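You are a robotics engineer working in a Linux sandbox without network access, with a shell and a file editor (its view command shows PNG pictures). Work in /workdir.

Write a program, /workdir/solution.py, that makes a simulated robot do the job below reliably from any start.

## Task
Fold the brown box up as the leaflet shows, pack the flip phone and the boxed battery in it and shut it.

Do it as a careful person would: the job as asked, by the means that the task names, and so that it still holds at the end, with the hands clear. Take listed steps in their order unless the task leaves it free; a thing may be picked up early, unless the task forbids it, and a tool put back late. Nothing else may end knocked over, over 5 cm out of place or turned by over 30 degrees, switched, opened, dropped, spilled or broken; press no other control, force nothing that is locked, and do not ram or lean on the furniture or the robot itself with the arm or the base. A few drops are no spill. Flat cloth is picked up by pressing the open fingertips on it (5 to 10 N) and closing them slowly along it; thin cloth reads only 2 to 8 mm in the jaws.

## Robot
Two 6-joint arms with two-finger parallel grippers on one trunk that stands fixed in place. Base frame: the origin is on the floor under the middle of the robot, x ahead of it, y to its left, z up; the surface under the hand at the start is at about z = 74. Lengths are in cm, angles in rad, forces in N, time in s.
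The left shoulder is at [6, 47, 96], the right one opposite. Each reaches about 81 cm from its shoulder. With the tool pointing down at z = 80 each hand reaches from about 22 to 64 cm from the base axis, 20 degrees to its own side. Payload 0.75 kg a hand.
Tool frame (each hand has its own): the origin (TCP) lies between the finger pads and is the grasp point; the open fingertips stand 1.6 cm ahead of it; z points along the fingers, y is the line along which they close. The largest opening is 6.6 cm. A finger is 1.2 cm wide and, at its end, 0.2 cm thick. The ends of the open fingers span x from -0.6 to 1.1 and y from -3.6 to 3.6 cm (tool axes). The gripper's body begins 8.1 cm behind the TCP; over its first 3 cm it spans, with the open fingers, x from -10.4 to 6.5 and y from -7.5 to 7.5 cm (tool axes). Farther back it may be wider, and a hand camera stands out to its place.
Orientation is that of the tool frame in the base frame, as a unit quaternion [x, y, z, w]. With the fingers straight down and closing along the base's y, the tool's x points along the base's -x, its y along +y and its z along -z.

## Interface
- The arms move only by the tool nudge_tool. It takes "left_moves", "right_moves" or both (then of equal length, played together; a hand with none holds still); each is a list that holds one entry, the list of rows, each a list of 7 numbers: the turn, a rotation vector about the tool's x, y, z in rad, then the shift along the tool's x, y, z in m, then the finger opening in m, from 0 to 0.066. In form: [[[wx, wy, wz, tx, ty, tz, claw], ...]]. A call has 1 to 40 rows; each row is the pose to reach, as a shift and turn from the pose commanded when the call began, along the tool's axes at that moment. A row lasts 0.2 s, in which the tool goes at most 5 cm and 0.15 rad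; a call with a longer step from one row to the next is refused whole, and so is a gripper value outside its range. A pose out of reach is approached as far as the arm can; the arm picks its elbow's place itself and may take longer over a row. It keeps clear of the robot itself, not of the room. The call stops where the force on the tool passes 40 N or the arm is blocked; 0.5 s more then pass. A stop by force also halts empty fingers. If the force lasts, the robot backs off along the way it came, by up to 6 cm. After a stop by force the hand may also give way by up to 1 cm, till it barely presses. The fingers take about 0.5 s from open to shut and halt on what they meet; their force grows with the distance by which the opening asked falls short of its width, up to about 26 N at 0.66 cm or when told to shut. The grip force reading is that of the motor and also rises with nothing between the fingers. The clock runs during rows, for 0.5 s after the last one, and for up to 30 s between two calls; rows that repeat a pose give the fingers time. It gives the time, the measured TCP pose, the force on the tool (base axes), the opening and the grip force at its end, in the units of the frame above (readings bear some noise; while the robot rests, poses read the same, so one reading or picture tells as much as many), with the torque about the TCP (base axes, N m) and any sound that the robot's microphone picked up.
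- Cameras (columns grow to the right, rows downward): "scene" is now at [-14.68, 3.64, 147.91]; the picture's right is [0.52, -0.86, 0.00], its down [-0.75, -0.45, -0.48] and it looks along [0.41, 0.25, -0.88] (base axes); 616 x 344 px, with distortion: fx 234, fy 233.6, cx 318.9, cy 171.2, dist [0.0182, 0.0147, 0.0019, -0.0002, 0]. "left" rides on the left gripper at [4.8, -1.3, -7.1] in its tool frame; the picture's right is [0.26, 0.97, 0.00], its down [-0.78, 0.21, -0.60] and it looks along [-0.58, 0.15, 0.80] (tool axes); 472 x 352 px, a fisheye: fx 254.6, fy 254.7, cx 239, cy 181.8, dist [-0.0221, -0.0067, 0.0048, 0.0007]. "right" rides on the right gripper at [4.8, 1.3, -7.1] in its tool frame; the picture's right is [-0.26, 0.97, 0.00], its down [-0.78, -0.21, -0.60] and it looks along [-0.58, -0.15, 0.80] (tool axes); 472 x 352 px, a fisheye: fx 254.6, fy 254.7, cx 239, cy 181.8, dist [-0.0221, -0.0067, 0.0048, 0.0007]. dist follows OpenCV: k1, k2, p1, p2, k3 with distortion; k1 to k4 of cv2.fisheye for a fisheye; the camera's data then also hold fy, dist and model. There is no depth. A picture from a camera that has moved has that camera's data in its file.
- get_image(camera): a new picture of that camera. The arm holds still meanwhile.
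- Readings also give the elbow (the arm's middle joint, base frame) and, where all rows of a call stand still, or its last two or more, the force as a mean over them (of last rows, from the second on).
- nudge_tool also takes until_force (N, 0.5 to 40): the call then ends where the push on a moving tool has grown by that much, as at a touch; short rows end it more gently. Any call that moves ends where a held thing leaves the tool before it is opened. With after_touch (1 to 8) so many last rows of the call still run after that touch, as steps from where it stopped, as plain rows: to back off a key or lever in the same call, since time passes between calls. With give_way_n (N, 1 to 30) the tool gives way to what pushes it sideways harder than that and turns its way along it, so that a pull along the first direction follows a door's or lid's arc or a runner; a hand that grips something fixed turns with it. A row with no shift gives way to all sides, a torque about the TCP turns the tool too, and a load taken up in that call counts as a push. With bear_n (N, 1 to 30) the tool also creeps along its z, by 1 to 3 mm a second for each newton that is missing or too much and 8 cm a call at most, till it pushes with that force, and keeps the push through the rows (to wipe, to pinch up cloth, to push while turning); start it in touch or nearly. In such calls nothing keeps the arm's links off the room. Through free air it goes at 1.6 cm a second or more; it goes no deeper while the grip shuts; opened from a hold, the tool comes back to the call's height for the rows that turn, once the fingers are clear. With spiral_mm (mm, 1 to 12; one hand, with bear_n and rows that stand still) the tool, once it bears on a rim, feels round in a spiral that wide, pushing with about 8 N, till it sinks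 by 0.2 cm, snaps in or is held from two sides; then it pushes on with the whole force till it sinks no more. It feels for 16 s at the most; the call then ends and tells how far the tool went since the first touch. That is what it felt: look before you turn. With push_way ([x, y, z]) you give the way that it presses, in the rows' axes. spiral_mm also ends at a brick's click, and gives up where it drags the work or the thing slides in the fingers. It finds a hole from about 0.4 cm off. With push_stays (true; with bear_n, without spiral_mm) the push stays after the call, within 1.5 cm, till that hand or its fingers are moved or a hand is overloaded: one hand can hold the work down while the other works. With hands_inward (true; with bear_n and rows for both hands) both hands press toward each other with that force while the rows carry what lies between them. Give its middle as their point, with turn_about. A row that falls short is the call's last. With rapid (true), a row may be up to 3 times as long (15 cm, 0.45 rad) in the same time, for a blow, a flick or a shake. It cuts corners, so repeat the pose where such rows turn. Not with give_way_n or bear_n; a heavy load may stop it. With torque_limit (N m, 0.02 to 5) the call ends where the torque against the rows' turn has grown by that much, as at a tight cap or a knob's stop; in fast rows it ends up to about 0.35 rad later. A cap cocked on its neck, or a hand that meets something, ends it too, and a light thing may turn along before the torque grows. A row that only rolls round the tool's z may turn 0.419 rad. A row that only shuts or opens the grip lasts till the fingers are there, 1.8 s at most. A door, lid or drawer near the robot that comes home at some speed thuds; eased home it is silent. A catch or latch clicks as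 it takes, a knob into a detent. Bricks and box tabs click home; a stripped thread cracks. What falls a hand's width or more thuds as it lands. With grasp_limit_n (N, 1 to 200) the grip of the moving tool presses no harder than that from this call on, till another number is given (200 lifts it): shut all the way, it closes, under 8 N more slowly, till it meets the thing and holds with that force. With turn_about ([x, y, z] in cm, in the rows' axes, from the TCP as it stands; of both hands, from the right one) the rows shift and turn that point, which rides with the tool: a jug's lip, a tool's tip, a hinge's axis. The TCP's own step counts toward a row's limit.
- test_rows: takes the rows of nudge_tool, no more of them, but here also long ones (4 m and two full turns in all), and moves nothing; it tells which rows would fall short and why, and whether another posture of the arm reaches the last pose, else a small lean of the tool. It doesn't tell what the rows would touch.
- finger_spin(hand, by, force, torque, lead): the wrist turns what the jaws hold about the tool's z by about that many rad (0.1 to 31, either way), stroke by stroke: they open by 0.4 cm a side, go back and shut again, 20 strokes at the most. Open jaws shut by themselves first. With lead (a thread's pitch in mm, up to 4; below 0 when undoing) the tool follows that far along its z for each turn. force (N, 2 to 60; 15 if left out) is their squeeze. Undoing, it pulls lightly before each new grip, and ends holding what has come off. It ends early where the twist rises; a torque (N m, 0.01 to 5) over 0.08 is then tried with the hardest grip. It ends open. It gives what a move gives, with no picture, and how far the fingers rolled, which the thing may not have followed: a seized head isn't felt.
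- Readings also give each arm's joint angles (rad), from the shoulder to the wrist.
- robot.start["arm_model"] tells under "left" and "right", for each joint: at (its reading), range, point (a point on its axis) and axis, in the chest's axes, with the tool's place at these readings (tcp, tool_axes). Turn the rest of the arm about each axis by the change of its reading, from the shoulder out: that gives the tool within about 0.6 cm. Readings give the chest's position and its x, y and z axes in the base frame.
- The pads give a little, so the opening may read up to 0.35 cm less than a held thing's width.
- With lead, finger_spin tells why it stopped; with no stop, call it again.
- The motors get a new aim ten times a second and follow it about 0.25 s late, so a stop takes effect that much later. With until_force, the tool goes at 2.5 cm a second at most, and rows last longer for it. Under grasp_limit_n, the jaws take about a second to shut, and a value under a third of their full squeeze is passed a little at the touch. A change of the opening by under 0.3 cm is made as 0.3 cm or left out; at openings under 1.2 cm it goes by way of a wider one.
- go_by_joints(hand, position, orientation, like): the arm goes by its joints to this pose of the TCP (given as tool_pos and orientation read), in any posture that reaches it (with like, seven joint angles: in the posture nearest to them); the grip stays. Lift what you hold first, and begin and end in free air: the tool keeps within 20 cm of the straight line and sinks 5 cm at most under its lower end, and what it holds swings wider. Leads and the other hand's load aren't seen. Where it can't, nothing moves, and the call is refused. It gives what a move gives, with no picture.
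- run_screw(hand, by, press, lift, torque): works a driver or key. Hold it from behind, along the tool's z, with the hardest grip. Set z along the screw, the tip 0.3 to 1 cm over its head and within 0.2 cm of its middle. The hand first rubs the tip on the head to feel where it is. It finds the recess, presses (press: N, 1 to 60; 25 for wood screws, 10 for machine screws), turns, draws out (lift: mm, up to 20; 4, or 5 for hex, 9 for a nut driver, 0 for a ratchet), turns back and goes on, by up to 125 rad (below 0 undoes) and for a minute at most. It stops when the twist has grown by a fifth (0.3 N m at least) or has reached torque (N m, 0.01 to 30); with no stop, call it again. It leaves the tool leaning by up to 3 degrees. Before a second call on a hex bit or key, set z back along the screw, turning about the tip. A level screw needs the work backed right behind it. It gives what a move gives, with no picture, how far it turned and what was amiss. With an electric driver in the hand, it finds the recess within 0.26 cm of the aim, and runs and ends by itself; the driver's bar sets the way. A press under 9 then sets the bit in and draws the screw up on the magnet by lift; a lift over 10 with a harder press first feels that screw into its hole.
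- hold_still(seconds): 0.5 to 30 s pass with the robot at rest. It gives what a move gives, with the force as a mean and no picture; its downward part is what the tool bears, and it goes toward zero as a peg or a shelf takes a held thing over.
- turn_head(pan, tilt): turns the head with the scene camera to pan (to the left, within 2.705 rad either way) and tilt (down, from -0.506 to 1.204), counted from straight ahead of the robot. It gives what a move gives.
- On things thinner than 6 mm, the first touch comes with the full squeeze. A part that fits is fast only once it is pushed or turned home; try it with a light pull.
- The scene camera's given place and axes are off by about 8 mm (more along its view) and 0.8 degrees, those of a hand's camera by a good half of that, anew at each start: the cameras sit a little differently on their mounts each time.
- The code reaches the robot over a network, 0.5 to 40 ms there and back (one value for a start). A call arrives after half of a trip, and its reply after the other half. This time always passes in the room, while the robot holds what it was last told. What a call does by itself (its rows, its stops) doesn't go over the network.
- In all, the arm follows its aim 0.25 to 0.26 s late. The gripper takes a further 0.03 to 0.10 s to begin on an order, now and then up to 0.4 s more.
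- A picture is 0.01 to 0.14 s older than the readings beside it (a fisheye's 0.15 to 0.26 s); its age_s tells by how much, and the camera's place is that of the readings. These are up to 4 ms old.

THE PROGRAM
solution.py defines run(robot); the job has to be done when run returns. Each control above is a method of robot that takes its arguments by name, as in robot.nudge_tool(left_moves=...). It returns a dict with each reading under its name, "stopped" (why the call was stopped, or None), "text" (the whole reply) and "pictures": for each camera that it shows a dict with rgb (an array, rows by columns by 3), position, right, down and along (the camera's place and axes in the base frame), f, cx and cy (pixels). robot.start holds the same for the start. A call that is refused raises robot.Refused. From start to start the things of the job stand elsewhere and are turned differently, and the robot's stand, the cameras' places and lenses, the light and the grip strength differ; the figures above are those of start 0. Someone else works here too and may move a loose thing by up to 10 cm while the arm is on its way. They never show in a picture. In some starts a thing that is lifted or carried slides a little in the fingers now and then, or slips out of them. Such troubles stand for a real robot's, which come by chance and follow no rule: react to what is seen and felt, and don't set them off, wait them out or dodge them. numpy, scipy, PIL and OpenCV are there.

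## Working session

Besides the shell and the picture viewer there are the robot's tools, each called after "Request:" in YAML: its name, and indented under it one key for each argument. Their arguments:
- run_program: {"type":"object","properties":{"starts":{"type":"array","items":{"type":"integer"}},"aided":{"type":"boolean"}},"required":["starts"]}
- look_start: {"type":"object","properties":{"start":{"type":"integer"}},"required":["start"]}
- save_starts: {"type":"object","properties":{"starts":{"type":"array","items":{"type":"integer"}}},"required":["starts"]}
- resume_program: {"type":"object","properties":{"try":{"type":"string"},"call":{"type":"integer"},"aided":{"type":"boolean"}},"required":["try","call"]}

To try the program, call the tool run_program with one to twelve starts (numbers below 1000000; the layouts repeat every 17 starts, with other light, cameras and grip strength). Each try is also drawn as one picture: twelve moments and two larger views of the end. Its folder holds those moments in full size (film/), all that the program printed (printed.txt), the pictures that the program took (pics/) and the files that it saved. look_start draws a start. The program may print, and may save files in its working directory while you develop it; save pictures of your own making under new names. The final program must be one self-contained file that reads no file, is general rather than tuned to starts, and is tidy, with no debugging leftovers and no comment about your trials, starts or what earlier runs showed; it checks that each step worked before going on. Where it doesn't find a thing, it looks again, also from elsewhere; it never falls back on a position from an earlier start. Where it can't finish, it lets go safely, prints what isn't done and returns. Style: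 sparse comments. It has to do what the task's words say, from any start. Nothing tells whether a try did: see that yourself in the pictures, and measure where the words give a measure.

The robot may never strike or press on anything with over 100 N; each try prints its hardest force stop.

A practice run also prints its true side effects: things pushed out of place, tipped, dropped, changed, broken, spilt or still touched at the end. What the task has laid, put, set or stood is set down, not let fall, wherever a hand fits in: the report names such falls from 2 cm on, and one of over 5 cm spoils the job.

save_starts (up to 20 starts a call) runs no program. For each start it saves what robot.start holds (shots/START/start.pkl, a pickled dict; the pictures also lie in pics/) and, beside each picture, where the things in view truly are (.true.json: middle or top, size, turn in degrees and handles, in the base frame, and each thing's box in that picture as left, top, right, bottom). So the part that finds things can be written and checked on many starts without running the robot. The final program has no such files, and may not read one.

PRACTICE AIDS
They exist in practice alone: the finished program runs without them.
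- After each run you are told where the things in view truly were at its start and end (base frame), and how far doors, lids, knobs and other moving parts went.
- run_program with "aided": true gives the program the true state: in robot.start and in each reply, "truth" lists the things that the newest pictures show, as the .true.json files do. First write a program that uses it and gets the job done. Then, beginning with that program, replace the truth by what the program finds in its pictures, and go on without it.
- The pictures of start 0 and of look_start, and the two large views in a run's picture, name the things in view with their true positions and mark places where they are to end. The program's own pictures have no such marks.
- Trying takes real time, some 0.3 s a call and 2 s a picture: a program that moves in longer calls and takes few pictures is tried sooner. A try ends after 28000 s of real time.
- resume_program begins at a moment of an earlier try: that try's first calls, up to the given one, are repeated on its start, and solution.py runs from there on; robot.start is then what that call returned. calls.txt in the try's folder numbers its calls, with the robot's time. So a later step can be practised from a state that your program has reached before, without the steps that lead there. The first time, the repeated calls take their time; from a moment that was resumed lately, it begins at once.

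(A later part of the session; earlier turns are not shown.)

Request:
run_program:
  starts: [53,54,55,56,57,58,59,60,61,62,63,64]

```text
start 53: the program ran to its end; ended at 1130 s after 754 calls; force stops 1, the hardest at 44 N; side effects: none; picture: runs/066_start53/film.png
truly, at the start (base frame, cm): brown box middle [34.9, 9.5, 74.1], turned -78.0 degrees; flip phone middle [29.2, 36.7, 74.9], turned -63.0 degrees; brown box inside top [35.1, 9.5, 74.3], turned -78.0 degrees; boxed battery middle [47.9, -9.3, 74.8], turned 177.0 degrees; brown box right front ear middle [29.5, -3.3, 74.1], turned to -0.0 degrees (shut 90.0, open 0.0); brown box front wall middle [27.2, 7.8, 74.1], turned to -0.0 degrees (shut 90.0, open 0.0); brown box wall top middle [24.8, 7.3, 74.1], turned to -0.0 degrees (shut 90.0, open 0.0); brown box inner wall middle [22.4, 6.7, 74.1], turned to -0.0 degrees (shut 90.0, open 0.0); brown box right side middle [37.3, -1.6, 74.1], turned to 0.0 degrees (shut 90.0, open 0.0); brown box left back ear middle [40.1, 22.1, 74.1], turned to 0.0 degrees (shut 90.0, open 0.0); brown box left side middle [32.5, 20.5, 74.1], turned to 0.0 degrees (shut 90.0, open 0.0); brown box left lid wing middle [47.7, 22.7, 74.1], turned to 0.0 degrees (shut 90.0, open 0.0); brown box right back ear middle [44.9, 0.1, 74.1], turned to 0.0 degrees (shut 90.0, open 0.0); brown box back wall middle [42.5, 11.1, 74.1], turned to -0.0 degrees (shut 90.0, open 0.0); brown box left front ear middle [24.6, 18.8, 74.1], turned to -0.0 degrees (shut 90.0, open 0.0); brown box right lid wing middle [52.1, 2.7, 74.1], turned to 0.0 degrees (shut 90.0, open 0.0)
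truly, at the end (base frame, cm): brown box inside top [37.4, 1.9, 74.3], turned 0.0 degrees; red charging lead middle [29.0, -30.9, 74.2]; red small plug middle [42.1, -27.7, 74.4], turned -90.0 degrees; brown box wall top middle [37.4, -3.7, 78.4], turned to 94.0 degrees (shut 90.0, open 0.0); red large plug middle [42.1, -34.1, 74.4], turned -90.0 degrees; brown box front wall middle [37.4, -4.0, 76.3], turned to 89.3 degrees (shut 90.0, open 0.0); brown box inner wall middle [37.4, -3.3, 76.3], turned to 85.0 degrees (shut 90.0, open 0.0); brown box lid flap middle [37.4, -2.8, 76.1], turned to 83.5 degrees (shut 90.0, open 0.0); yellow small plug middle [42.1, -40.5, 74.4], turned -90.0 degrees; yellow charging lead middle [29.0, -43.7, 74.2]; brown box left side middle [28.2, 1.7, 76.3], turned to 90.1 degrees (shut 90.0, open 0.0); brown box lid middle [37.4, 2.4, 78.2], turned to 95.9 degrees (shut 90.0, open 0.0); brown box left lid wing middle [28.9, 2.2, 76.6], turned to 96.9 degrees (shut 90.0, open 0.0); brown box right side middle [46.5, 1.7, 76.3], turned to 89.9 degrees (shut 90.0, open 0.0); yellow large plug middle [42.1, -46.9, 74.4], turned -90.0 degrees; brown box left back ear middle [30.7, 7.0, 76.3], turned to 89.4 degrees (shut 90.0, open 0.0)
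truly, parts that move: brown box right front ear turns from 90 (shut) to 0 (open) degrees: -0 at the start, -13.6 to 156.6 on the way, 89.5 at the end; brown box front wall turns from 90 (shut) to 0 (open) degrees: -0 at the start, -0.3 to 90.7 on the way, 89.3 at the end; brown box wall top turns from 90 (shut) to 0 (open) degrees: -0 at the start, -0.1 to 98.2 on the way, 94 at the end; brown box inner wall turns from 90 (shut) to 0 (open) degrees: -0 at the start, -1.2 to 108.1 on the way, 85 at the end; brown box right side turns from 90 (shut) to 0 (open) degrees: 0 at the start, 0 to 142.7 on the way, 89.9 at the end; brown box left back ear turns from 90 (shut) to 0 (open) degrees: 0 at the start, -58.4 to 154.8 on the way, 89.4 at the end; brown box left side turns from 90 (shut) to 0 (open) degrees: 0 at the start, 0 to 154.4 on the way, 90.1 at the end; brown box left lid wing turns from 90 (shut) to 0 (open) degrees: 0 at the start, 0 to 164.8 on the way, 96.9 at the end

start 54: the program ran to its end; ended at 1118 s after 743 calls; force stops 0; side effects: none; picture: runs/066_start54/film.png
truly, at the start (base frame, cm): brown box middle [36.3, 21.3, 74.1], turned -108.0 degrees; flip phone middle [39.6, 38.2, 74.9], turned -33.0 degrees; brown box inside top [36.5, 21.3, 74.3], turned -108.0 degrees; boxed battery middle [38.4, -2.5, 74.8], turned 7.0 degrees; brown box right side middle [32.9, 10.5, 74.1], turned to 0.0 degrees (shut 90.0, open 0.0); brown box right front ear middle [25.3, 13.0, 74.1], turned to -0.0 degrees (shut 90.0, open 0.0); brown box right back ear middle [40.3, 8.2, 74.1], turned to 0.0 degrees (shut 90.0, open 0.0); brown box left front ear middle [32.1, 34.5, 74.1], turned to -0.0 degrees (shut 90.0, open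 0.0); brown box left side middle [39.8, 32.1, 74.1], turned to 0.0 degrees (shut 90.0, open 0.0); brown box right lid wing middle [47.9, 6.9, 74.1], turned to 0.0 degrees (shut 90.0, open 0.0); brown box front wall middle [28.9, 23.7, 74.1], turned to -0.0 degrees (shut 90.0, open 0.0); brown box wall top middle [26.5, 24.4, 74.1], turned to -0.0 degrees (shut 90.0, open 0.0); brown box back wall middle [43.8, 18.9, 74.1], turned to -0.0 degrees (shut 90.0, open 0.0); brown box inner wall middle [24.2, 25.2, 74.1], turned to -0.0 degrees (shut 90.0, open 0.0); brown box left back ear middle [47.2, 29.7, 74.1], turned to 0.0 degrees (shut 90.0, open 0.0); brown box lid middle [50.8, 16.7, 74.1], turned to -0.0 degrees (shut 90.0, open 0.0)
truly, at the end (base frame, cm): brown box inside top [37.5, 2.7, 74.3], turned 0.0 degrees; red charging lead middle [29.0, -30.9, 74.2]; red small plug middle [42.1, -27.7, 74.4], turned -90.0 degrees; brown box wall top middle [37.5, -2.8, 78.4], turned to 94.1 degrees (shut 90.0, open 0.0); red large plug middle [42.2, -34.1, 74.4], turned -90.0 degrees; brown box front wall middle [37.5, -3.1, 76.3], turned to 89.3 degrees (shut 90.0, open 0.0); brown box inner wall middle [37.5, -2.4, 76.3], turned to 84.9 degrees (shut 90.0, open 0.0); brown box lid flap middle [37.5, -2.0, 76.5], turned to 85.6 degrees (shut 90.0, open 0.0); yellow small plug middle [42.1, -40.5, 74.4], turned -90.0 degrees; yellow charging lead middle [29.0, -43.7, 74.2]; brown box lid middle [37.5, 3.3, 78.4], turned to 93.8 degrees (shut 90.0, open 0.0); brown box left side middle [28.3, 2.6, 76.3], turned to 89.9 degrees (shut 90.0, open 0.0); brown box left lid wing middle [28.9, 3.1, 76.8], turned to 94.9 degrees (shut 90.0, open 0.0); yellow large plug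 middle [42.2, -46.9, 74.4], turned -90.0 degrees; brown box right side middle [46.6, 2.6, 76.3], turned to 89.8 degrees (shut 90.0, open 0.0); brown box left back ear middle [30.8, 7.9, 76.3], turned to 89.3 degrees (shut 90.0, open 0.0)
truly, parts that move: brown box right side turns from 90 (shut) to 0 (open) degrees: 0 at the start, 0 to 148.3 on the way, 89.8 at the end; brown box right front ear turns from 90 (shut) to 0 (open) degrees: -0 at the start, -27.8 to 156.1 on the way, 89.5 at the end; brown box right back ear turns from 90 (shut) to 0 (open) degrees: 0 at the start, -27.8 to 156.7 on the way, 89.3 at the end; brown box left front ear turns from 90 (shut) to 0 (open) degrees: -0 at the start, -58.7 to 154.1 on the way, 89.5 at the end; brown box left side turns from 90 (shut) to 0 (open) degrees: 0 at the start, 0 to 154.4 on the way, 89.9 at the end; brown box right lid wing turns from 90 (shut) to 0 (open) degrees: 0 at the start, 0 to 156.9 on the way, 91.9 at the end; brown box front wall turns from 90 (shut) to 0 (open) degrees: -0 at the start, -0.3 to 90.7 on the way, 89.3 at the end; brown box wall top turns from 90 (shut) to 0 (open) degrees: -0 at the start, -0 to 98.4 on the way, 94.1 at the end

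start 55: the program ran to its end; ended at 1053 s after 698 calls; force stops 0; side effects: none; picture: runs/066_start55/film.png
truly, at the start (base frame, cm): brown box middle [37.0, 12.4, 74.1], turned -102.0 degrees; flip phone middle [55.0, 41.3, 74.9], turned -97.0 degrees; brown box inside top [37.2, 12.4, 74.3], turned -102.0 degrees; boxed battery middle [54.9, -14.8, 74.8], turned 162.0 degrees; yellow large plug middle [47.1, -46.9, 74.4], turned -90.0 degrees; yellow charging lead middle [34.0, -43.7, 74.2]; brown box left side middle [39.3, 23.5, 74.1], turned to 0.0 degrees (shut 90.0, open 0.0); brown box left front ear middle [31.4, 25.1, 74.1], turned to -0.0 degrees (shut 90.0, open 0.0); brown box left back ear middle [46.9, 21.9, 74.1], turned to 0.0 degrees (shut 90.0, open 0.0); yellow small plug middle [47.1, -40.5, 74.4], turned -90.0 degrees; brown box front wall middle [29.3, 14.0, 74.1], turned to -0.0 degrees (shut 90.0, open 0.0); brown box wall top middle [26.9, 14.5, 74.1], turned to -0.0 degrees (shut 90.0, open 0.0); brown box inner wall middle [24.5, 15.0, 74.1], turned to -0.0 degrees (shut 90.0, open 0.0); brown box left lid wing middle [54.1, 19.4, 74.1], turned to 0.0 degrees (shut 90.0, open 0.0); brown box back wall middle [44.7, 10.8, 74.1], turned to -0.0 degrees (shut 90.0, open 0.0); red large plug middle [47.1, -34.1, 74.4], turned -90.0 degrees
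truly, at the end (base frame, cm): brown box inside top [37.3, 3.1, 74.3], turned -1.0 degrees; red charging lead middle [34.0, -30.9, 74.2]; red small plug middle [47.1, -27.7, 74.4], turned -90.0 degrees; brown box wall top middle [37.2, -2.5, 78.4], turned to 94.2 degrees (shut 90.0, open 0.0); brown box left front ear middle [30.8, -2.3, 76.3], turned to 89.5 degrees (shut 90.0, open 0.0); brown box front wall middle [37.2, -2.8, 76.3], turned to 89.3 degrees (shut 90.0, open 0.0); brown box inner wall middle [37.2, -2.1, 76.3], turned to 84.8 degrees (shut 90.0, open 0.0); brown box lid flap middle [37.2, -1.6, 76.5], turned to 85.4 degrees (shut 90.0, open 0.0); red large plug middle [47.1, -34.1, 74.4], turned -90.0 degrees; yellow charging lead middle [34.0, -43.7, 74.2]; brown box lid middle [37.3, 3.6, 78.3], turned to 94.1 degrees (shut 90.0, open 0.0); brown box left side middle [28.2, 3.1, 76.3], turned to 90.1 degrees (shut 90.0, open 0.0); brown box left lid wing middle [28.8, 3.6, 76.8], turned to 94.7 degrees (shut 90.0, open 0.0); yellow small plug middle [47.1, -40.5, 74.4], turned -90.0 degrees; brown box right side middle [46.5, 2.7, 76.3], turned to 89.8 degrees (shut 90.0, open 0.0); brown box left back ear middle [30.7, 8.4, 76.3], turned to 89.4 degrees (shut 90.0, open 0.0)
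truly, parts that move: brown box left side turns from 90 (shut) to 0 (open) degrees: 0 at the start, 0 to 155 on the way, 90.1 at the end; brown box left front ear turns from 90 (shut) to 0 (open) degrees: -0 at the start, -60.5 to 155.6 on the way, 89.5 at the end; brown box left back ear turns from 90 (shut) to 0 (open) degrees: 0 at the start, -60.4 to 155.2 on the way, 89.4 at the end; brown box front wall turns from 90 (shut) to 0 (open) degrees: -0 at the start, -0.2 to 90.7 on the way, 89.3 at the end; brown box wall top turns from 90 (shut) to 0 (open) degrees: -0 at the start, -0.1 to 98.2 on the way, 94.2 at the end; brown box inner wall turns from 90 (shut) to 0 (open) degrees: -0 at the start, -1.4 to 109.3 on the way, 84.8 at the end; brown box left lid wing turns from 90 (shut) to 0 (open) degrees: 0 at the start, 0 to 162.1 on the way, 94.7 at the end; brown box back wall turns from 90 (shut) to 0 (open) degrees: -0 at the start, -0.6 to 90.6 on the way, 87.2 at the end

start 56: the program ran to its end; ended at 1075 s after 736 calls; force stops 0; side effects: none; picture: runs/066_start56/film.png
truly, at the start (base frame, cm): brown box middle [38.0, 20.0, 74.1], turned -100.0 degrees; flip phone middle [53.2, 40.4, 74.9], turned 172.0 degrees; brown box inside top [38.1, 19.9, 74.3], turned -100.0 degrees; boxed battery middle [46.7, -6.5, 74.8], turned -51.0 degrees; brown box left side middle [39.9, 31.1, 74.1], turned to 0.0 degrees (shut 90.0, open 0.0); brown box left front ear middle [32.0, 32.4, 74.1], turned to -0.0 degrees (shut 90.0, open 0.0); brown box right front ear middle [28.2, 10.2, 74.1], turned to -0.0 degrees (shut 90.0, open 0.0); brown box right side middle [36.1, 8.8, 74.1], turned to 0.0 degrees (shut 90.0, open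 0.0); brown box left back ear middle [47.5, 29.8, 74.1], turned to 0.0 degrees (shut 90.0, open 0.0); brown box right back ear middle [43.7, 7.5, 74.1], turned to 0.0 degrees (shut 90.0, open 0.0); brown box front wall middle [30.3, 21.3, 74.1], turned to -0.0 degrees (shut 90.0, open 0.0); brown box wall top middle [27.8, 21.7, 74.1], turned to -0.0 degrees (shut 90.0, open 0.0); brown box left lid wing middle [54.9, 27.5, 74.1], turned to 0.0 degrees (shut 90.0, open 0.0); brown box inner wall middle [25.4, 22.1, 74.1], turned to -0.0 degrees (shut 90.0, open 0.0); brown box back wall middle [45.7, 18.6, 74.1], turned to -0.0 degrees (shut 90.0, open 0.0); brown box right lid wing middle [51.4, 7.3, 74.1], turned to 0.0 degrees (shut 90.0, open 0.0)
truly, at the end (base frame, cm): brown box inside top [38.4, 2.1, 74.3], turned -1.0 degrees; red charging lead middle [34.0, -30.9, 74.2]; red small plug middle [47.1, -27.7, 74.4], turned -90.0 degrees; brown box wall top middle [38.3, -3.4, 78.4], turned to 93.9 degrees (shut 90.0, open 0.0); brown box left front ear middle [31.9, -3.3, 76.3], turned to 89.5 degrees (shut 90.0, open 0.0); brown box front wall middle [38.3, -3.7, 76.3], turned to 89.3 degrees (shut 90.0, open 0.0); brown box inner wall middle [38.3, -3.0, 76.3], turned to 85.1 degrees (shut 90.0, open 0.0); red large plug middle [47.2, -34.1, 74.4], turned -90.0 degrees; brown box lid flap middle [38.3, -2.6, 76.4], turned to 84.7 degrees (shut 90.0, open 0.0); yellow charging lead middle [34.0, -43.7, 74.2]; brown box lid middle [38.4, 2.7, 78.3], turned to 94.8 degrees (shut 90.0, open 0.0); brown box left side middle [29.2, 2.1, 76.3], turned to 89.9 degrees (shut 90.0, open 0.0); yellow small plug middle [47.1, -40.5, 74.4], turned -90.0 degrees;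 brown box left lid wing middle [29.8, 2.6, 76.7], turned to 94.7 degrees (shut 90.0, open 0.0); brown box right side middle [47.5, 1.8, 76.3], turned to 89.9 degrees (shut 90.0, open 0.0); yellow large plug middle [47.2, -46.9, 74.4], turned -90.0 degrees
truly, parts that move: brown box left side turns from 90 (shut) to 0 (open) degrees: 0 at the start, 0 to 153.4 on the way, 89.9 at the end; brown box left front ear turns from 90 (shut) to 0 (open) degrees: -0 at the start, -55.1 to 153.5 on the way, 89.5 at the end; brown box right front ear turns from 90 (shut) to 0 (open) degrees: -0 at the start, -20.6 to 155.7 on the way, 89.5 at the end; brown box right side turns from 90 (shut) to 0 (open) degrees: 0 at the start, 0 to 145.2 on the way, 89.9 at the end; brown box left back ear turns from 90 (shut) to 0 (open) degrees: 0 at the start, -55 to 156.3 on the way, 89.3 at the end; brown box right back ear turns from 90 (shut) to 0 (open) degrees: 0 at the start, -21 to 155.8 on the way, 89.3 at the end; brown box front wall turns from 90 (shut) to 0 (open) degrees: -0 at the start, -0.9 to 90.7 on the way, 89.3 at the end; brown box wall top turns from 90 (shut) to 0 (open) degrees: -0 at the start, -0.1 to 98.4 on the way, 93.9 at the end

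start 57: the program ran to its end; ended at 1022 s after 680 calls; force stops 0; side effects: none; picture: runs/066_start57/film.png
truly, at the start (base frame, cm): brown box middle [37.3, 15.5, 74.1], turned -87.0 degrees; flip phone middle [42.2, 42.7, 74.9], turned -9.0 degrees; brown box inside top [37.5, 15.5, 74.3], turned -87.0 degrees; boxed battery middle [35.1, -5.7, 74.8], turned -18.0 degrees; brown box left side middle [36.7, 26.8, 74.1], turned to 0.0 degrees (shut 90.0, open 0.0); brown box left back ear middle [44.5, 27.2, 74.1], turned to 0.0 degrees (shut 90.0, open 0.0); brown box left front ear middle [28.7, 26.3, 74.1], turned to -0.0 degrees (shut 90.0, open 0.0); brown box left lid wing middle [52.1, 26.5, 74.1], turned to 0.0 degrees (shut 90.0, open 0.0); brown box right front ear middle [29.9, 3.8, 74.1], turned to -0.0 degrees (shut 90.0, open 0.0); brown box right side middle [37.9, 4.2, 74.1], turned to 0.0 degrees (shut 90.0, open 0.0); brown box wall top middle [27.0, 14.9, 74.1], turned to -0.0 degrees (shut 90.0, open 0.0); brown box front wall middle [29.5, 15.0, 74.1], turned to -0.0 degrees (shut 90.0, open 0.0); brown box inner wall middle [24.6, 14.8, 74.1], turned to -0.0 degrees (shut 90.0, open 0.0); brown box back wall middle [45.1, 15.9, 74.1], turned to -0.0 degrees (shut 90.0, open 0.0); brown box right back ear middle [45.7, 4.6, 74.1], turned to 0.0 degrees (shut 90.0, open 0.0); brown box lid middle [52.4, 16.3, 74.1], turned to -0.0 degrees (shut 90.0, open 0.0)
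truly, at the end (base frame, cm): brown box inside top [37.8, 2.2, 74.3], turned 1.0 degrees; red charging lead middle [34.0, -30.9, 74.2]; red small plug middle [47.1, -27.7, 74.4], turned -90.0 degrees; brown box wall top middle [37.9, -3.3, 78.4], turned to 94.0 degrees (shut 90.0, open 0.0); brown box left front ear middle [31.5, -3.4, 76.3], turned to 89.5 degrees (shut 90.0, open 0.0); brown box front wall middle [37.9, -3.6, 76.3], turned to 89.3 degrees (shut 90.0, open 0.0); brown box inner wall middle [37.9, -2.9, 76.3], turned to 85.0 degrees (shut 90.0, open 0.0); red large plug middle [47.1, -34.1, 74.4], turned -90.0 degrees; brown box lid flap middle [37.9, -2.5, 76.2], turned to 83.9 degrees (shut 90.0, open 0.0); yellow charging lead middle [34.0, -43.7, 74.2]; brown box left side middle [28.7, 1.9, 76.3], turned to 89.9 degrees (shut 90.0, open 0.0); brown box left lid wing middle [29.2, 2.5, 76.6], turned to 92.9 degrees (shut 90.0, open 0.0); brown box lid middle [37.8, 2.8, 78.2], turned to 95.5 degrees (shut 90.0, open 0.0); yellow small plug middle [47.1, -40.5, 74.4], turned -90.0 degrees; brown box right side middle [47.0, 2.2, 76.3], turned to 89.9 degrees (shut 90.0, open 0.0); yellow large plug middle [47.1, -46.9, 74.4], turned -90.0 degrees
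truly, parts that move: brown box left side turns from 90 (shut) to 0 (open) degrees: 0 at the start, 0 to 149.8 on the way, 89.9 at the end; brown box left back ear turns from 90 (shut) to 0 (open) degrees: 0 at the start, -41.7 to 159.3 on the way, 89.3 at the end; brown box left front ear turns from 90 (shut) to 0 (open) degrees: -0 at the start, -41.7 to 156.5 on the way, 89.5 at the end; brown box left lid wing turns from 90 (shut) to 0 (open) degrees: 0 at the start, 0 to 158.2 on the way, 92.9 at the end; brown box right front ear turns from 90 (shut) to 0 (open) degrees: -0 at the start, -35.1 to 157.4 on the way, 89.5 at the end; brown box right side turns from 90 (shut) to 0 (open) degrees: 0 at the start, 0 to 148.1 on the way, 89.9 at the end; brown box wall top turns from 90 (shut) to 0 (open) degrees: -0 at the start, -0 to 98.7 on the way, 94 at the end; brown box front wall turns from 90 (shut) to 0 (open) degrees: -0 at the start, -0.2 to 90.7 on the way, 89.3 at the end

start 58: the program ran to its end; ended at 1005 s after 686 calls; force stops 0; side effects: none; picture: runs/066_start58/film.png
truly, at the start (base frame, cm): brown box middle [31.3, 20.6, 74.1], turned -63.0 degrees; flip phone middle [31.4, 53.1, 74.9], turned 47.0 degrees; brown box inside top [31.5, 20.7, 74.3], turned -63.0 degrees; boxed battery middle [30.8, -14.8, 74.8], turned 161.0 degrees; brown box right front ear middle [29.3, 6.9, 74.1], turned to -0.0 degrees (shut 90.0, open 0.0); brown box right side middle [36.4, 10.5, 74.1], turned to 0.0 degrees (shut 90.0, open 0.0); brown box wall top middle [22.1, 15.9, 74.1], turned to -0.0 degrees (shut 90.0, open 0.0); brown box inner wall middle [19.9, 14.8, 74.1], turned to -0.0 degrees (shut 90.0, open 0.0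); brown box front wall middle [24.3, 17.1, 74.1], turned to -0.0 degrees (shut 90.0, open 0.0); brown box left lid wing middle [40.4, 36.7, 74.1], turned to 0.0 degrees (shut 90.0, open 0.0); brown box left back ear middle [33.1, 34.2, 74.1], turned to 0.0 degrees (shut 90.0, open 0.0); brown box right back ear middle [43.3, 14.0, 74.1], turned to 0.0 degrees (shut 90.0, open 0.0); brown box left side middle [26.2, 30.7, 74.1], turned to 0.0 degrees (shut 90.0, open 0.0); brown box lid middle [44.8, 27.4, 74.1], turned to -0.0 degrees (shut 90.0, open 0.0); brown box lid flap middle [50.9, 30.5, 74.1], turned to 0.0 degrees (shut 90.0, open 0.0); brown box back wall middle [38.3, 24.1, 74.1], turned to -0.0 degrees (shut 90.0, open 0.0)
truly, at the end (base frame, cm): brown box inside top [38.3, 2.6, 74.3], turned -1.0 degrees; red charging lead middle [29.0, -25.9, 74.2]; red small plug middle [42.1, -22.7, 74.4], turned -90.0 degrees; red large plug middle [42.1, -29.1, 74.4], turned -90.0 degrees; yellow small plug middle [42.1, -35.5, 74.4], turned -90.0 degrees; brown box wall top middle [38.2, -2.9, 78.4], turned to 94.0 degrees (shut 90.0, open 0.0); yellow charging lead middle [29.0, -38.7, 74.2]; brown box left front ear middle [31.7, -2.8, 76.3], turned to 89.5 degrees (shut 90.0, open 0.0); brown box front wall middle [38.2, -3.2, 76.3], turned to 89.3 degrees (shut 90.0, open 0.0); brown box inner wall middle [38.2, -2.5, 76.3], turned to 85.0 degrees (shut 90.0, open 0.0); brown box lid flap middle [38.2, -2.0, 76.6], turned to 85.7 degrees (shut 90.0, open 0.0); yellow large plug middle [42.1, -41.9, 74.4], turned -90.0 degrees; brown box lid middle [38.3, 3.2, 78.4], turned to 93.8 degrees (shut 90.0, open 0.0); brown box left side middle [29.1, 2.6,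 76.3], turned to 89.8 degrees (shut 90.0, open 0.0); brown box left lid wing middle [29.7, 3.1, 76.8], turned to 93.6 degrees (shut 90.0, open 0.0); brown box right side middle [47.4, 2.4, 76.3], turned to 89.8 degrees (shut 90.0, open 0.0)
truly, parts that move: brown box right front ear turns from 90 (shut) to 0 (open) degrees: -0 at the start, -26.8 to 156.3 on the way, 89.5 at the end; brown box right side turns from 90 (shut) to 0 (open) degrees: 0 at the start, 0 to 147.4 on the way, 89.8 at the end; brown box wall top turns from 90 (shut) to 0 (open) degrees: -0 at the start, -0.1 to 98 on the way, 94 at the end; brown box inner wall turns from 90 (shut) to 0 (open) degrees: -0 at the start, -0.2 to 109.9 on the way, 85 at the end; brown box front wall turns from 90 (shut) to 0 (open) degrees: -0 at the start, -0.2 to 90.7 on the way, 89.3 at the end; brown box left lid wing turns from 90 (shut) to 0 (open) degrees: 0 at the start, 0 to 159.6 on the way, 93.6 at the end; brown box left back ear turns from 90 (shut) to 0 (open) degrees: 0 at the start, -28.2 to 158.5 on the way, 89.3 at the end; brown box right back ear turns from 90 (shut) to 0 (open) degrees: 0 at the start, -27.2 to 155.9 on the way, 89.3 at the end

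start 59: the program ran to its end; ended at 1010 s after 680 calls; force stops 1, the hardest at 45 N; side effects: none; picture: runs/066_start59/film.png
truly, at the start (base frame, cm): brown box middle [34.4, 15.3, 74.1], turned -57.0 degrees; flip phone middle [45.1, 47.9, 74.9], turned -76.0 degrees; brown box inside top [34.5, 15.4, 74.3], turned -57.0 degrees; boxed battery middle [45.2, -8.8, 74.8], turned -80.0 degrees; brown box right front ear middle [33.7, 1.4, 74.1], turned to -0.0 degrees (shut 90.0, open 0.0); brown box wall top middle [25.7, 9.7, 74.1], turned to -0.0 degrees (shut 90.0, open 0.0); brown box inner wall middle [23.6, 8.4, 74.1], turned to -0.0 degrees (shut 90.0, open 0.0); brown box front wall middle [27.8, 11.0, 74.1], turned to -0.0 degrees (shut 90.0, open 0.0); brown box right side middle [40.5, 5.8, 74.1], turned to 0.0 degrees (shut 90.0, open 0.0); brown box left front ear middle [21.5, 20.4, 74.1], turned to -0.0 degrees (shut 90.0, open 0.0); brown box right back ear middle [47.0, 10.0, 74.1], turned to 0.0 degrees (shut 90.0, open 0.0); brown box left lid wing middle [41.7, 32.2, 74.1], turned to 0.0 degrees (shut 90.0, open 0.0); brown box back wall middle [40.9, 19.5, 74.1], turned to -0.0 degrees (shut 90.0, open 0.0); brown box left back ear middle [34.8, 29.0, 74.1], turned to 0.0 degrees (shut 90.0, open 0.0); brown box left side middle [28.2, 24.8, 74.1], turned to 0.0 degrees (shut 90.0, open 0.0); brown box right lid wing middle [52.8, 15.0, 74.1], turned to 0.0 degrees (shut 90.0, open 0.0)
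truly, at the end (base frame, cm): brown box inside top [38.0, 3.2, 74.3], turned 2.0 degrees; red charging lead middle [29.0, -30.9, 74.2]; red small plug middle [42.1, -27.7, 74.4], turned -90.0 degrees; red large plug middle [42.1, -34.1, 74.4], turned -90.0 degrees; brown box wall top middle [38.2, -2.3, 78.4], turned to 94.0 degrees (shut 90.0, open 0.0); brown box left front ear middle [31.8, -2.6, 76.3], turned to 89.5 degrees (shut 90.0, open 0.0); brown box front wall middle [38.2, -2.6, 76.3], turned to 89.3 degrees (shut 90.0, open 0.0); brown box inner wall middle [38.2, -1.9, 76.3], turned to 85.1 degrees (shut 90.0, open 0.0); brown box lid flap middle [38.2, -1.5, 76.2], turned to 83.9 degrees (shut 90.0, open 0.0); yellow small plug middle [42.1, -40.5, 74.4], turned -90.0 degrees; yellow charging lead middle [29.0, -43.7, 74.2]; brown box left side middle [28.8, 2.7, 76.3], turned to 89.8 degrees (shut 90.0, open 0.0); brown box left lid wing middle [29.5, 3.2, 76.6], turned to 97.4 degrees (shut 90.0, open 0.0); brown box lid middle [38.0, 3.7, 78.2], turned to 95.6 degrees (shut 90.0, open 0.0); yellow large plug middle [42.1, -46.9, 74.4], turned -90.0 degrees; brown box right side middle [47.1, 3.4, 76.3], turned to 89.8 degrees (shut 90.0, open 0.0)
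truly, parts that move: brown box right front ear turns from 90 (shut) to 0 (open) degrees: -0 at the start, -26.4 to 155.5 on the way, 89.5 at the end; brown box wall top turns from 90 (shut) to 0 (open) degrees: -0 at the start, -0 to 98.6 on the way, 94 at the end; brown box inner wall turns from 90 (shut) to 0 (open) degrees: -0 at the start, -1.2 to 101.1 on the way, 85.1 at the end; brown box front wall turns from 90 (shut) to 0 (open) degrees: -0 at the start, -0.2 to 90.8 on the way, 89.3 at the end; brown box right side turns from 90 (shut) to 0 (open) degrees: 0 at the start, 0 to 147.5 on the way, 89.8 at the end; brown box left front ear turns from 90 (shut) to 0 (open) degrees: -0 at the start, -32.6 to 153.1 on the way, 89.5 at the end; brown box right back ear turns from 90 (shut) to 0 (open) degrees: 0 at the start, -26.8 to 158.1 on the way, 89.3 at the end; brown box left lid wing turns from 90 (shut) to 0 (open) degrees: 0 at the start, 0 to 166.3 on the way, 97.4 at the end

start 60: the program ran to its end; ended at 1089 s after 739 calls; force stops 0; side effects: none; picture: runs/066_start60/film.png
truly, at the start (base frame, cm): brown box middle [37.4, 13.7, 74.1], turned -103.0 degrees; flip phone middle [49.8, 35.9, 74.9], turned -149.0 degrees; brown box inside top [37.6, 13.7, 74.3], turned -103.0 degrees; boxed battery middle [41.2, -11.1, 74.8], turned 177.0 degrees; brown box left side middle [40.0, 24.7, 74.1], turned to 0.0 degrees (shut 90.0, open 0.0); brown box left front ear middle [32.1, 26.5, 74.1], turned to -0.0 degrees (shut 90.0, open 0.0); brown box left back ear middle [47.5, 22.9, 74.1], turned to 0.0 degrees (shut 90.0, open 0.0); brown box right front ear middle [27.0, 4.5, 74.1], turned to -0.0 degrees (shut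 90.0, open 0.0); brown box right side middle [34.8, 2.7, 74.1], turned to 0.0 degrees (shut 90.0, open 0.0); brown box left lid wing middle [54.7, 20.2, 74.1], turned to 0.0 degrees (shut 90.0, open 0.0); brown box right back ear middle [42.4, 1.0, 74.1], turned to 0.0 degrees (shut 90.0, open 0.0); brown box front wall middle [29.8, 15.5, 74.1], turned to -0.0 degrees (shut 90.0, open 0.0); brown box wall top middle [27.3, 16.1, 74.1], turned to -0.0 degrees (shut 90.0, open 0.0); brown box back wall middle [45.0, 11.9, 74.1], turned to -0.0 degrees (shut 90.0, open 0.0); brown box inner wall middle [25.0, 16.6, 74.1], turned to -0.0 degrees (shut 90.0, open 0.0); brown box lid middle [52.1, 10.3, 74.1], turned to -0.0 degrees (shut 90.0, open 0.0)
truly, at the end (base frame, cm): brown box inside top [38.3, 3.2, 74.3], turned 0.0 degrees; red charging lead middle [34.0, -30.9, 74.2]; red small plug middle [47.1, -27.7, 74.4], turned -90.0 degrees; brown box wall top middle [38.3, -2.4, 78.4], turned to 94.1 degrees (shut 90.0, open 0.0); brown box left front ear middle [31.8, -2.3, 76.3], turned to 89.5 degrees (shut 90.0, open 0.0); brown box front wall middle [38.3, -2.7, 76.3], turned to 89.3 degrees (shut 90.0, open 0.0); red large plug middle [47.2, -34.1, 74.4], turned -90.0 degrees; brown box inner wall middle [38.3, -2.0, 76.3], turned to 84.9 degrees (shut 90.0, open 0.0); brown box lid flap middle [38.3, -1.5, 76.5], turned to 85.5 degrees (shut 90.0, open 0.0); yellow charging lead middle [34.0, -43.7, 74.2]; yellow small plug middle [47.1, -40.5, 74.4], turned -90.0 degrees; brown box lid middle [38.3, 3.7, 78.3], turned to 94.0 degrees (shut 90.0, open 0.0); brown box left side middle [29.1, 3.0, 76.3], turned to 89.8 degrees (shut 90.0, open 0.0); brown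 box left lid wing middle [29.8, 3.5, 76.8], turned to 96.3 degrees (shut 90.0, open 0.0); brown box right side middle [47.5, 3.0, 76.3], turned to 89.8 degrees (shut 90.0, open 0.0); yellow large plug middle [47.2, -46.9, 74.4], turned -90.0 degrees
truly, parts that move: brown box left side turns from 90 (shut) to 0 (open) degrees: 0 at the start, 0 to 149.1 on the way, 89.8 at the end; brown box left front ear turns from 90 (shut) to 0 (open) degrees: -0 at the start, -39 to 154.3 on the way, 89.5 at the end; brown box left back ear turns from 90 (shut) to 0 (open) degrees: 0 at the start, -38.9 to 159.5 on the way, 89.3 at the end; brown box right front ear turns from 90 (shut) to 0 (open) degrees: -0 at the start, -25.1 to 156.5 on the way, 89.5 at the end; brown box right side turns from 90 (shut) to 0 (open) degrees: 0 at the start, 0 to 147 on the way, 89.8 at the end; brown box left lid wing turns from 90 (shut) to 0 (open) degrees: 0 at the start, 0 to 163.3 on the way, 96.3 at the end; brown box right back ear turns from 90 (shut) to 0 (open) degrees: 0 at the start, -25.5 to 156.2 on the way, 89.3 at the end; brown box front wall turns from 90 (shut) to 0 (open) degrees: -0 at the start, -0.2 to 90.7 on the way, 89.3 at the end

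start 61: the program ran to its end; ended at 1050 s after 715 calls; force stops 1, the hardest at 40 N; side effects: none; picture: runs/066_start61/film.png
truly, at the start (base frame, cm): brown box middle [41.8, 18.7, 74.1], turned -104.0 degrees; flip phone middle [53.5, 40.0, 74.9], turned 122.0 degrees; brown box inside top [42.0, 18.7, 74.3], turned -104.0 degrees; boxed battery middle [49.8, -14.0, 74.8], turned 146.0 degrees; brown box right side middle [39.1, 7.7, 74.1], turned to 0.0 degrees (shut 90.0, open 0.0); brown box left front ear middle [36.8, 31.6, 74.1], turned to -0.0 degrees (shut 90.0, open 0.0); brown box right front ear middle [31.3, 9.7, 74.1], turned to -0.0 degrees (shut 90.0, open 0.0); brown box right back ear middle [46.7, 5.9, 74.1], turned to 0.0 degrees (shut 90.0, open 0.0); brown box inner wall middle [29.5, 21.8, 74.1], turned to -0.0 degrees (shut 90.0, open 0.0); brown box wall top middle [31.8, 21.2, 74.1], turned to -0.0 degrees (shut 90.0, open 0.0); brown box front wall middle [34.2, 20.6, 74.1], turned to 0.0 degrees (shut 90.0, open 0.0); brown box left side middle [44.6, 29.7, 74.1], turned to 0.0 degrees (shut 90.0, open 0.0); brown box right lid wing middle [54.3, 5.0, 74.2], turned to 0.0 degrees (shut 90.0, open 0.0); brown box left back ear middle [52.1, 27.8, 74.1], turned to 0.0 degrees (shut 90.0, open 0.0); brown box back wall middle [49.4, 16.8, 74.1], turned to 0.0 degrees (shut 90.0, open 0.0); brown box lid middle [56.5, 15.1, 74.2], turned to 0.0 degrees (shut 90.0, open 0.0)
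truly, at the end (base frame, cm): brown box inside top [38.2, 1.7, 74.3], turned -1.0 degrees; red charging lead middle [34.0, -30.9, 74.2]; brown box wall top middle [38.1, -3.8, 78.4], turned to 94.0 degrees (shut 90.0, open 0.0); red small plug middle [47.1, -27.7, 74.4], turned -90.0 degrees; brown box left front ear middle [31.6, -3.7, 76.3], turned to 89.5 degrees (shut 90.0, open 0.0); brown box front wall middle [38.1, -4.1, 76.3], turned to 89.3 degrees (shut 90.0, open 0.0); brown box inner wall middle [38.1, -3.4, 76.3], turned to 85.0 degrees (shut 90.0, open 0.0); brown box lid flap middle [38.1, -3.0, 76.5], turned to 85.3 degrees (shut 90.0, open 0.0); red large plug middle [47.2, -34.1, 74.4], turned -90.0 degrees; yellow charging lead middle [34.0, -43.7, 74.2]; brown box left side middle [29.0, 1.8, 76.3], turned to 89.8 degrees (shut 90.0, open 0.0); brown box lid middle [38.2, 2.2, 78.3], turned to 94.2 degrees (shut 90.0, open 0.0); brown box left lid wing middle [29.6, 2.2, 76.8], turned to 94.9 degrees (shut 90.0, open 0.0); yellow small plug middle [47.1, -40.5, 74.4], turned -90.0 degrees; brown box right side middle [47.3, 1.3, 76.3], turned to 89.8 degrees (shut 90.0, open 0.0); brown box left back ear middle [31.6, 7.0, 76.3], turned to 89.3 degrees (shut 90.0, open 0.0)
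truly, parts that move: brown box right side turns from 90 (shut) to 0 (open) degrees: 0 at the start, 0 to 144.3 on the way, 89.8 at the end; brown box left front ear turns from 90 (shut) to 0 (open) degrees: -0 at the start, -27.8 to 154.2 on the way, 89.5 at the end; brown box right front ear turns from 90 (shut) to 0 (open) degrees: -0 at the start, -18.2 to 156 on the way, 89.5 at the end; brown box right back ear turns from 90 (shut) to 0 (open) degrees: 0 at the start, -18.6 to 157.2 on the way, 89.3 at the end; brown box inner wall turns from 90 (shut) to 0 (open) degrees: -0 at the start, -0.5 to 107.8 on the way, 85 at the end; brown box wall top turns from 90 (shut) to 0 (open) degrees: -0 at the start, -0.1 to 98.3 on the way, 94 at the end; brown box front wall turns from 90 (shut) to 0 (open) degrees: 0 at the start, -0.2 to 90.7 on the way, 89.3 at the end; brown box left side turns from 90 (shut) to 0 (open) degrees: 0 at the start, 0 to 148.2 on the way, 89.8 at the end

start 62: the program ran to its end; ended at 1065 s after 731 calls; force stops 0; side effects: none; picture: runs/066_start62/film.png
truly, at the start (base frame, cm): brown box middle [32.4, 19.1, 74.1], turned -87.0 degrees; flip phone middle [45.8, 41.0, 74.9], turned -152.0 degrees; brown box inside top [32.6, 19.1, 74.3], turned -87.0 degrees; boxed battery middle [39.5, -3.8, 74.8], turned -12.0 degrees; brown box right front ear middle [25.0, 7.3, 74.1], turned to -0.0 degrees (shut 90.0, open 0.0); brown box right side middle [33.0, 7.8, 74.1], turned to 0.0 degrees (shut 90.0, open 0.0); brown box right back ear middle [40.8, 8.2, 74.1], turned to 0.0 degrees (shut 90.0, open 0.0); brown box front wall middle [24.6, 18.6, 74.1], turned to -0.0 degrees (shut 90.0, open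 0.0); brown box wall top middle [22.1, 18.5, 74.1], turned to -0.0 degrees (shut 90.0, open 0.0); brown box inner wall middle [19.7, 18.4, 74.1], turned to -0.0 degrees (shut 90.0, open 0.0); brown box back wall middle [40.2, 19.5, 74.1], turned to -0.0 degrees (shut 90.0, open 0.0); brown box right lid wing middle [48.3, 9.7, 74.1], turned to 0.0 degrees (shut 90.0, open 0.0); brown box lid middle [47.5, 19.9, 74.1], turned to -0.0 degrees (shut 90.0, open 0.0); brown box left side middle [31.8, 30.4, 74.1], turned to 0.0 degrees (shut 90.0, open 0.0); brown box left front ear middle [23.8, 29.9, 74.1], turned to -0.0 degrees (shut 90.0, open 0.0); brown box left back ear middle [39.5, 30.8, 74.1], turned to 0.0 degrees (shut 90.0, open 0.0)
truly, at the end (base frame, cm): brown box middle [37.8, 2.2, 74.1], turned 0.0 degrees; brown box inside top [37.8, 2.3, 74.3], turned 0.0 degrees; red charging lead middle [29.0, -25.9, 74.2]; red small plug middle [42.1, -22.7, 74.4], turned -90.0 degrees; red large plug middle [42.1, -29.1, 74.4], turned -90.0 degrees; brown box wall top middle [37.7, -3.2, 78.4], turned to 93.9 degrees (shut 90.0, open 0.0); yellow small plug middle [42.1, -35.5, 74.4], turned -90.0 degrees; yellow charging lead middle [29.0, -38.7, 74.2]; brown box left front ear middle [31.3, -3.1, 76.3], turned to 89.5 degrees (shut 90.0, open 0.0); brown box front wall middle [37.7, -3.5, 76.3], turned to 89.3 degrees (shut 90.0, open 0.0); brown box inner wall middle [37.8, -2.8, 76.3], turned to 85.1 degrees (shut 90.0, open 0.0); brown box lid flap middle [37.8, -2.3, 76.5], turned to 85.3 degrees (shut 90.0, open 0.0); yellow large plug middle [42.1, -41.9, 74.4], turned -90.0 degrees; brown box lid middle [37.8, 2.9, 78.3], turned to 94.1 degrees (shut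 90.0, open 0.0); brown box left side middle [28.6, 2.2, 76.3], turned to 89.9 degrees (shut 90.0, open 0.0); brown box left lid wing middle [29.3, 2.7, 76.8], turned to 96.4 degrees (shut 90.0, open 0.0)
truly, parts that move: brown box right front ear turns from 90 (shut) to 0 (open) degrees: -0 at the start, -16.2 to 157.1 on the way, 89.5 at the end; brown box right side turns from 90 (shut) to 0 (open) degrees: 0 at the start, 0 to 143.6 on the way, 89.8 at the end; brown box right back ear turns from 90 (shut) to 0 (open) degrees: 0 at the start, -16.6 to 155.8 on the way, 89.3 at the end; brown box front wall turns from 90 (shut) to 0 (open) degrees: -0 at the start, -0.3 to 90.8 on the way, 89.3 at the end; brown box wall top turns from 90 (shut) to 0 (open) degrees: -0 at the start, -0.1 to 98 on the way, 93.9 at the end; brown box inner wall turns from 90 (shut) to 0 (open) degrees: -0 at the start, -0.5 to 109.4 on the way, 85.1 at the end; brown box back wall turns from 90 (shut) to 0 (open) degrees: -0 at the start, -0.6 to 90.6 on the way, 87.2 at the end; brown box right lid wing turns from 90 (shut) to 0 (open) degrees: 0 at the start, 0 to 161 on the way, 94.4 at the end

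start 63: the program ran to its end; ended at 1082 s after 732 calls; force stops 0; side effects: none; picture: runs/066_start63/film.png
truly, at the start (base frame, cm): brown box middle [35.8, 17.0, 74.1], turned -102.0 degrees; flip phone middle [50.1, 40.5, 74.9], turned 49.0 degrees; brown box inside top [35.9, 17.0, 74.3], turned -102.0 degrees; boxed battery middle [50.8, -13.0, 74.8], turned 104.0 degrees; brown box right side middle [33.5, 5.9, 74.1], turned to 0.0 degrees (shut 90.0, open 0.0); brown box right back ear middle [41.1, 4.4, 74.1], turned to 0.0 degrees (shut 90.0, open 0.0); brown box right front ear middle [25.7, 7.6, 74.1], turned to -0.0 degrees (shut 90.0, open 0.0); brown box left front ear middle [30.2, 29.7, 74.1], turned to -0.0 degrees (shut 90.0, open 0.0); brown box left side middle [38.0, 28.1, 74.1], turned to 0.0 degrees (shut 90.0, open 0.0); brown box right lid wing middle [48.8, 3.9, 74.1], turned to 0.0 degrees (shut 90.0, open 0.0); brown box left back ear middle [45.6, 26.5, 74.1], turned to 0.0 degrees (shut 90.0, open 0.0); brown box front wall middle [28.1, 18.6, 74.1], turned to -0.0 degrees (shut 90.0, open 0.0); brown box back wall middle [43.5, 15.5, 74.1], turned to -0.0 degrees (shut 90.0, open 0.0); brown box wall top middle [25.7, 19.1, 74.1], turned to -0.0 degrees (shut 90.0, open 0.0); brown box inner wall middle [23.3, 19.6, 74.1], turned to -0.0 degrees (shut 90.0, open 0.0); brown box lid middle [50.6, 14.0, 74.1], turned to -0.0 degrees (shut 90.0, open 0.0)
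truly, at the end (base frame, cm): brown box middle [37.6, 2.4, 74.1], turned 0.0 degrees; brown box inside top [37.6, 2.6, 74.3], turned 0.0 degrees; red charging lead middle [34.0, -30.9, 74.2]; red small plug middle [47.1, -27.7, 74.4], turned -90.0 degrees; brown box wall top middle [37.6, -2.9, 78.4], turned to 94.0 degrees (shut 90.0, open 0.0); brown box left front ear middle [31.1, -2.9, 76.3], turned to 89.5 degrees (shut 90.0, open 0.0); brown box front wall middle [37.6, -3.2, 76.3], turned to 89.3 degrees (shut 90.0, open 0.0); brown box inner wall middle [37.6, -2.5, 76.3], turned to 85.1 degrees (shut 90.0, open 0.0); brown box lid flap middle [37.6, -2.1, 76.7], turned to 86.4 degrees (shut 90.0, open 0.0); red large plug middle [47.1, -34.1, 74.4], turned -90.0 degrees; yellow charging lead middle [34.0, -43.7, 74.2]; brown box lid middle [37.6, 3.2, 78.4], turned to 93.0 degrees (shut 90.0, open 0.0); brown box left side middle [28.4, 2.4, 76.3], turned to 89.9 degrees (shut 90.0, open 0.0); brown box left lid wing middle [29.0, 2.9, 76.9], turned to 96.0 degrees (shut 90.0, open 0.0); yellow small plug middle [47.1, -40.5, 74.4], turned -90.0 degrees; brown box right side middle [46.7, 2.5, 76.3], turned to 89.8 degrees (shut 90.0, open 0.0)
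truly, parts that move: brown box right side turns from 90 (shut) to 0 (open) degrees: 0 at the start, 0 to 148.3 on the way, 89.8 at the end; brown box right back ear turns from 90 (shut) to 0 (open) degrees: 0 at the start, -28.1 to 157.3 on the way, 89.3 at the end; brown box right front ear turns from 90 (shut) to 0 (open) degrees: -0 at the start, -27.8 to 156.1 on the way, 89.5 at the end; brown box left front ear turns from 90 (shut) to 0 (open) degrees: -0 at the start, -68.1 to 155.4 on the way, 89.5 at the end; brown box left side turns from 90 (shut) to 0 (open) degrees: 0 at the start, 0 to 157.3 on the way, 89.9 at the end; brown box right lid wing turns from 90 (shut) to 0 (open) degrees: 0 at the start, 0 to 166.2 on the way, 98.2 at the end; brown box left back ear turns from 90 (shut) to 0 (open) degrees: 0 at the start, -68.1 to 155.4 on the way, 89.3 at the end; brown box front wall turns from 90 (shut) to 0 (open) degrees: -0 at the start, -0.2 to 90.7 on the way, 89.3 at the end

start 64: the program ran to its end; ended at 1029 s after 701 calls; force stops 0; side effects: none; picture: runs/066_start64/film.png
truly, at the start (base frame, cm): brown box middle [35.3, 12.7, 74.1], turned -79.0 degrees; flip phone middle [44.7, 41.4, 74.9], turned -177.0 degrees; brown box inside top [35.4, 12.7, 74.3], turned -79.0 degrees; boxed battery middle [42.2, -5.8, 74.8], turned 121.0 degrees; brown box right side middle [37.4, 1.6, 74.1], turned to 0.0 degrees (shut 90.0, open 0.0); brown box right front ear middle [29.5, 0.1, 74.1], turned to -0.0 degrees (shut 90.0, open 0.0); brown box right back ear middle [45.0, 3.1, 74.1], turned to 0.0 degrees (shut 90.0, open 0.0); brown box front wall middle [27.6, 11.2, 74.1], turned to -0.0 degrees (shut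 90.0, open 0.0); brown box wall top middle [25.1, 10.7, 74.1], turned to -0.0 degrees (shut 90.0, open 0.0); brown box inner wall middle [22.7, 10.3, 74.1], turned to -0.0 degrees (shut 90.0, open 0.0); red small plug middle [42.1, -22.7, 74.4], turned -90.0 degrees; brown box right lid wing middle [52.3, 5.6, 74.1], turned to 0.0 degrees (shut 90.0, open 0.0); brown box back wall middle [43.0, 14.2, 74.1], turned to -0.0 degrees (shut 90.0, open 0.0); red charging lead middle [29.0, -25.9, 74.2]; brown box lid middle [50.1, 15.6, 74.1], turned to -0.0 degrees (shut 90.0, open 0.0); red large plug middle [42.2, -29.1, 74.4], turned -90.0 degrees
truly, at the end (base frame, cm): brown box inside top [37.8, 2.1, 74.3], turned -2.0 degrees; red charging lead middle [29.0, -25.9, 74.2]; red small plug middle [42.1, -22.7, 74.4], turned -90.0 degrees; red large plug middle [42.2, -29.1, 74.4], turned -90.0 degrees; brown box wall top middle [37.7, -3.4, 78.4], turned to 94.0 degrees (shut 90.0, open 0.0); brown box left front ear middle [31.2, -3.2, 76.3], turned to 89.5 degrees (shut 90.0, open 0.0); yellow small plug middle [42.1, -35.5, 74.4], turned -90.0 degrees; brown box front wall middle [37.7, -3.7, 76.3], turned to 89.3 degrees (shut 90.0, open 0.0); yellow charging lead middle [29.0, -38.7, 74.2]; brown box inner wall middle [37.7, -3.0, 76.3], turned to 85.0 degrees (shut 90.0, open 0.0); brown box lid flap middle [37.7, -2.6, 76.2], turned to 83.7 degrees (shut 90.0, open 0.0); yellow large plug middle [42.2, -41.9, 74.4], turned -90.0 degrees; brown box lid middle [37.8, 2.6, 78.2], turned to 95.7 degrees (shut 90.0, open 0.0); brown box left side middle [28.7, 2.2, 76.3], turned to 89.8 degrees (shut 90.0, open 0.0); brown box left lid wing middle [29.2, 2.7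, 76.6], turned to 90.3 degrees (shut 90.0, open 0.0); brown box right side middle [47.0, 1.7, 76.3], turned to 89.8 degrees (shut 90.0, open 0.0)
truly, parts that move: brown box right side turns from 90 (shut) to 0 (open) degrees: 0 at the start, 0 to 148.5 on the way, 89.8 at the end; brown box right front ear turns from 90 (shut) to 0 (open) degrees: -0 at the start, -28.3 to 157.1 on the way, 89.5 at the end; brown box right back ear turns from 90 (shut) to 0 (open) degrees: 0 at the start, -28.9 to 157.1 on the way, 89.3 at the end; brown box front wall turns from 90 (shut) to 0 (open) degrees: -0 at the start, -0.2 to 90.8 on the way, 89.3 at the end; brown box wall top turns from 90 (shut) to 0 (open) degrees: -0 at the start, -0 to 98.3 on the way, 94 at the end; brown box inner wall turns from 90 (shut) to 0 (open) degrees: -0 at the start, -0.3 to 109.4 on the way, 85 at the end; brown box right lid wing turns from 90 (shut) to 0 (open) degrees: 0 at the start, 0 to 164.4 on the way, 96.1 at the end; brown box back wall turns from 90 (shut) to 0 (open) degrees: -0 at the start, -0.6 to 90.6 on the way, 87.3 at the end
```

```bash
cd /workdir && for s in 53 54 55 56 57 58 59 60 61 62 63 64; do echo "== $s: $(wc -c < runs/066_start$s/printed.txt) bytes; $(ls runs/066_start$s/pics | grep -c png) pics"; cat runs/066_start$s/printed.txt | head -5; done; ls runs/066_start53 runs/066_start53/film; tail -5 runs/066_start53/calls.txt | cut -c1-200
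```

```text
== 53: 0 bytes; 220 pics
== 54: 0 bytes; 221 pics
== 55: 0 bytes; 207 pics
== 56: 0 bytes; 220 pics
== 57: 0 bytes; 195 pics
== 58: 0 bytes; 205 pics
== 59: 0 bytes; 202 pics
== 60: 0 bytes; 215 pics
== 61: 0 bytes; 208 pics
== 62: 0 bytes; 211 pics
== 63: 0 bytes; 221 pics
== 64: 0 bytes; 203 pics
runs/066_start53:
calls.txt
film
film.png
pics
printed.txt
solution.py

runs/066_start53/film:
00_0s.png
01_252s.png
02_458s.png
03_590s.png
04_719s.png
05_779s.png
06_865s.png
07_947s.png
08_1002s.png
09_1035s.png
10_1066s.png
11_1130s.png
750 1121.3 s nudge_tool
751 1122.6 s nudge_tool
752 1125.2 s nudge_tool
753 1125.9 s nudge_tool
754 1129.7 s nudge_tool
```

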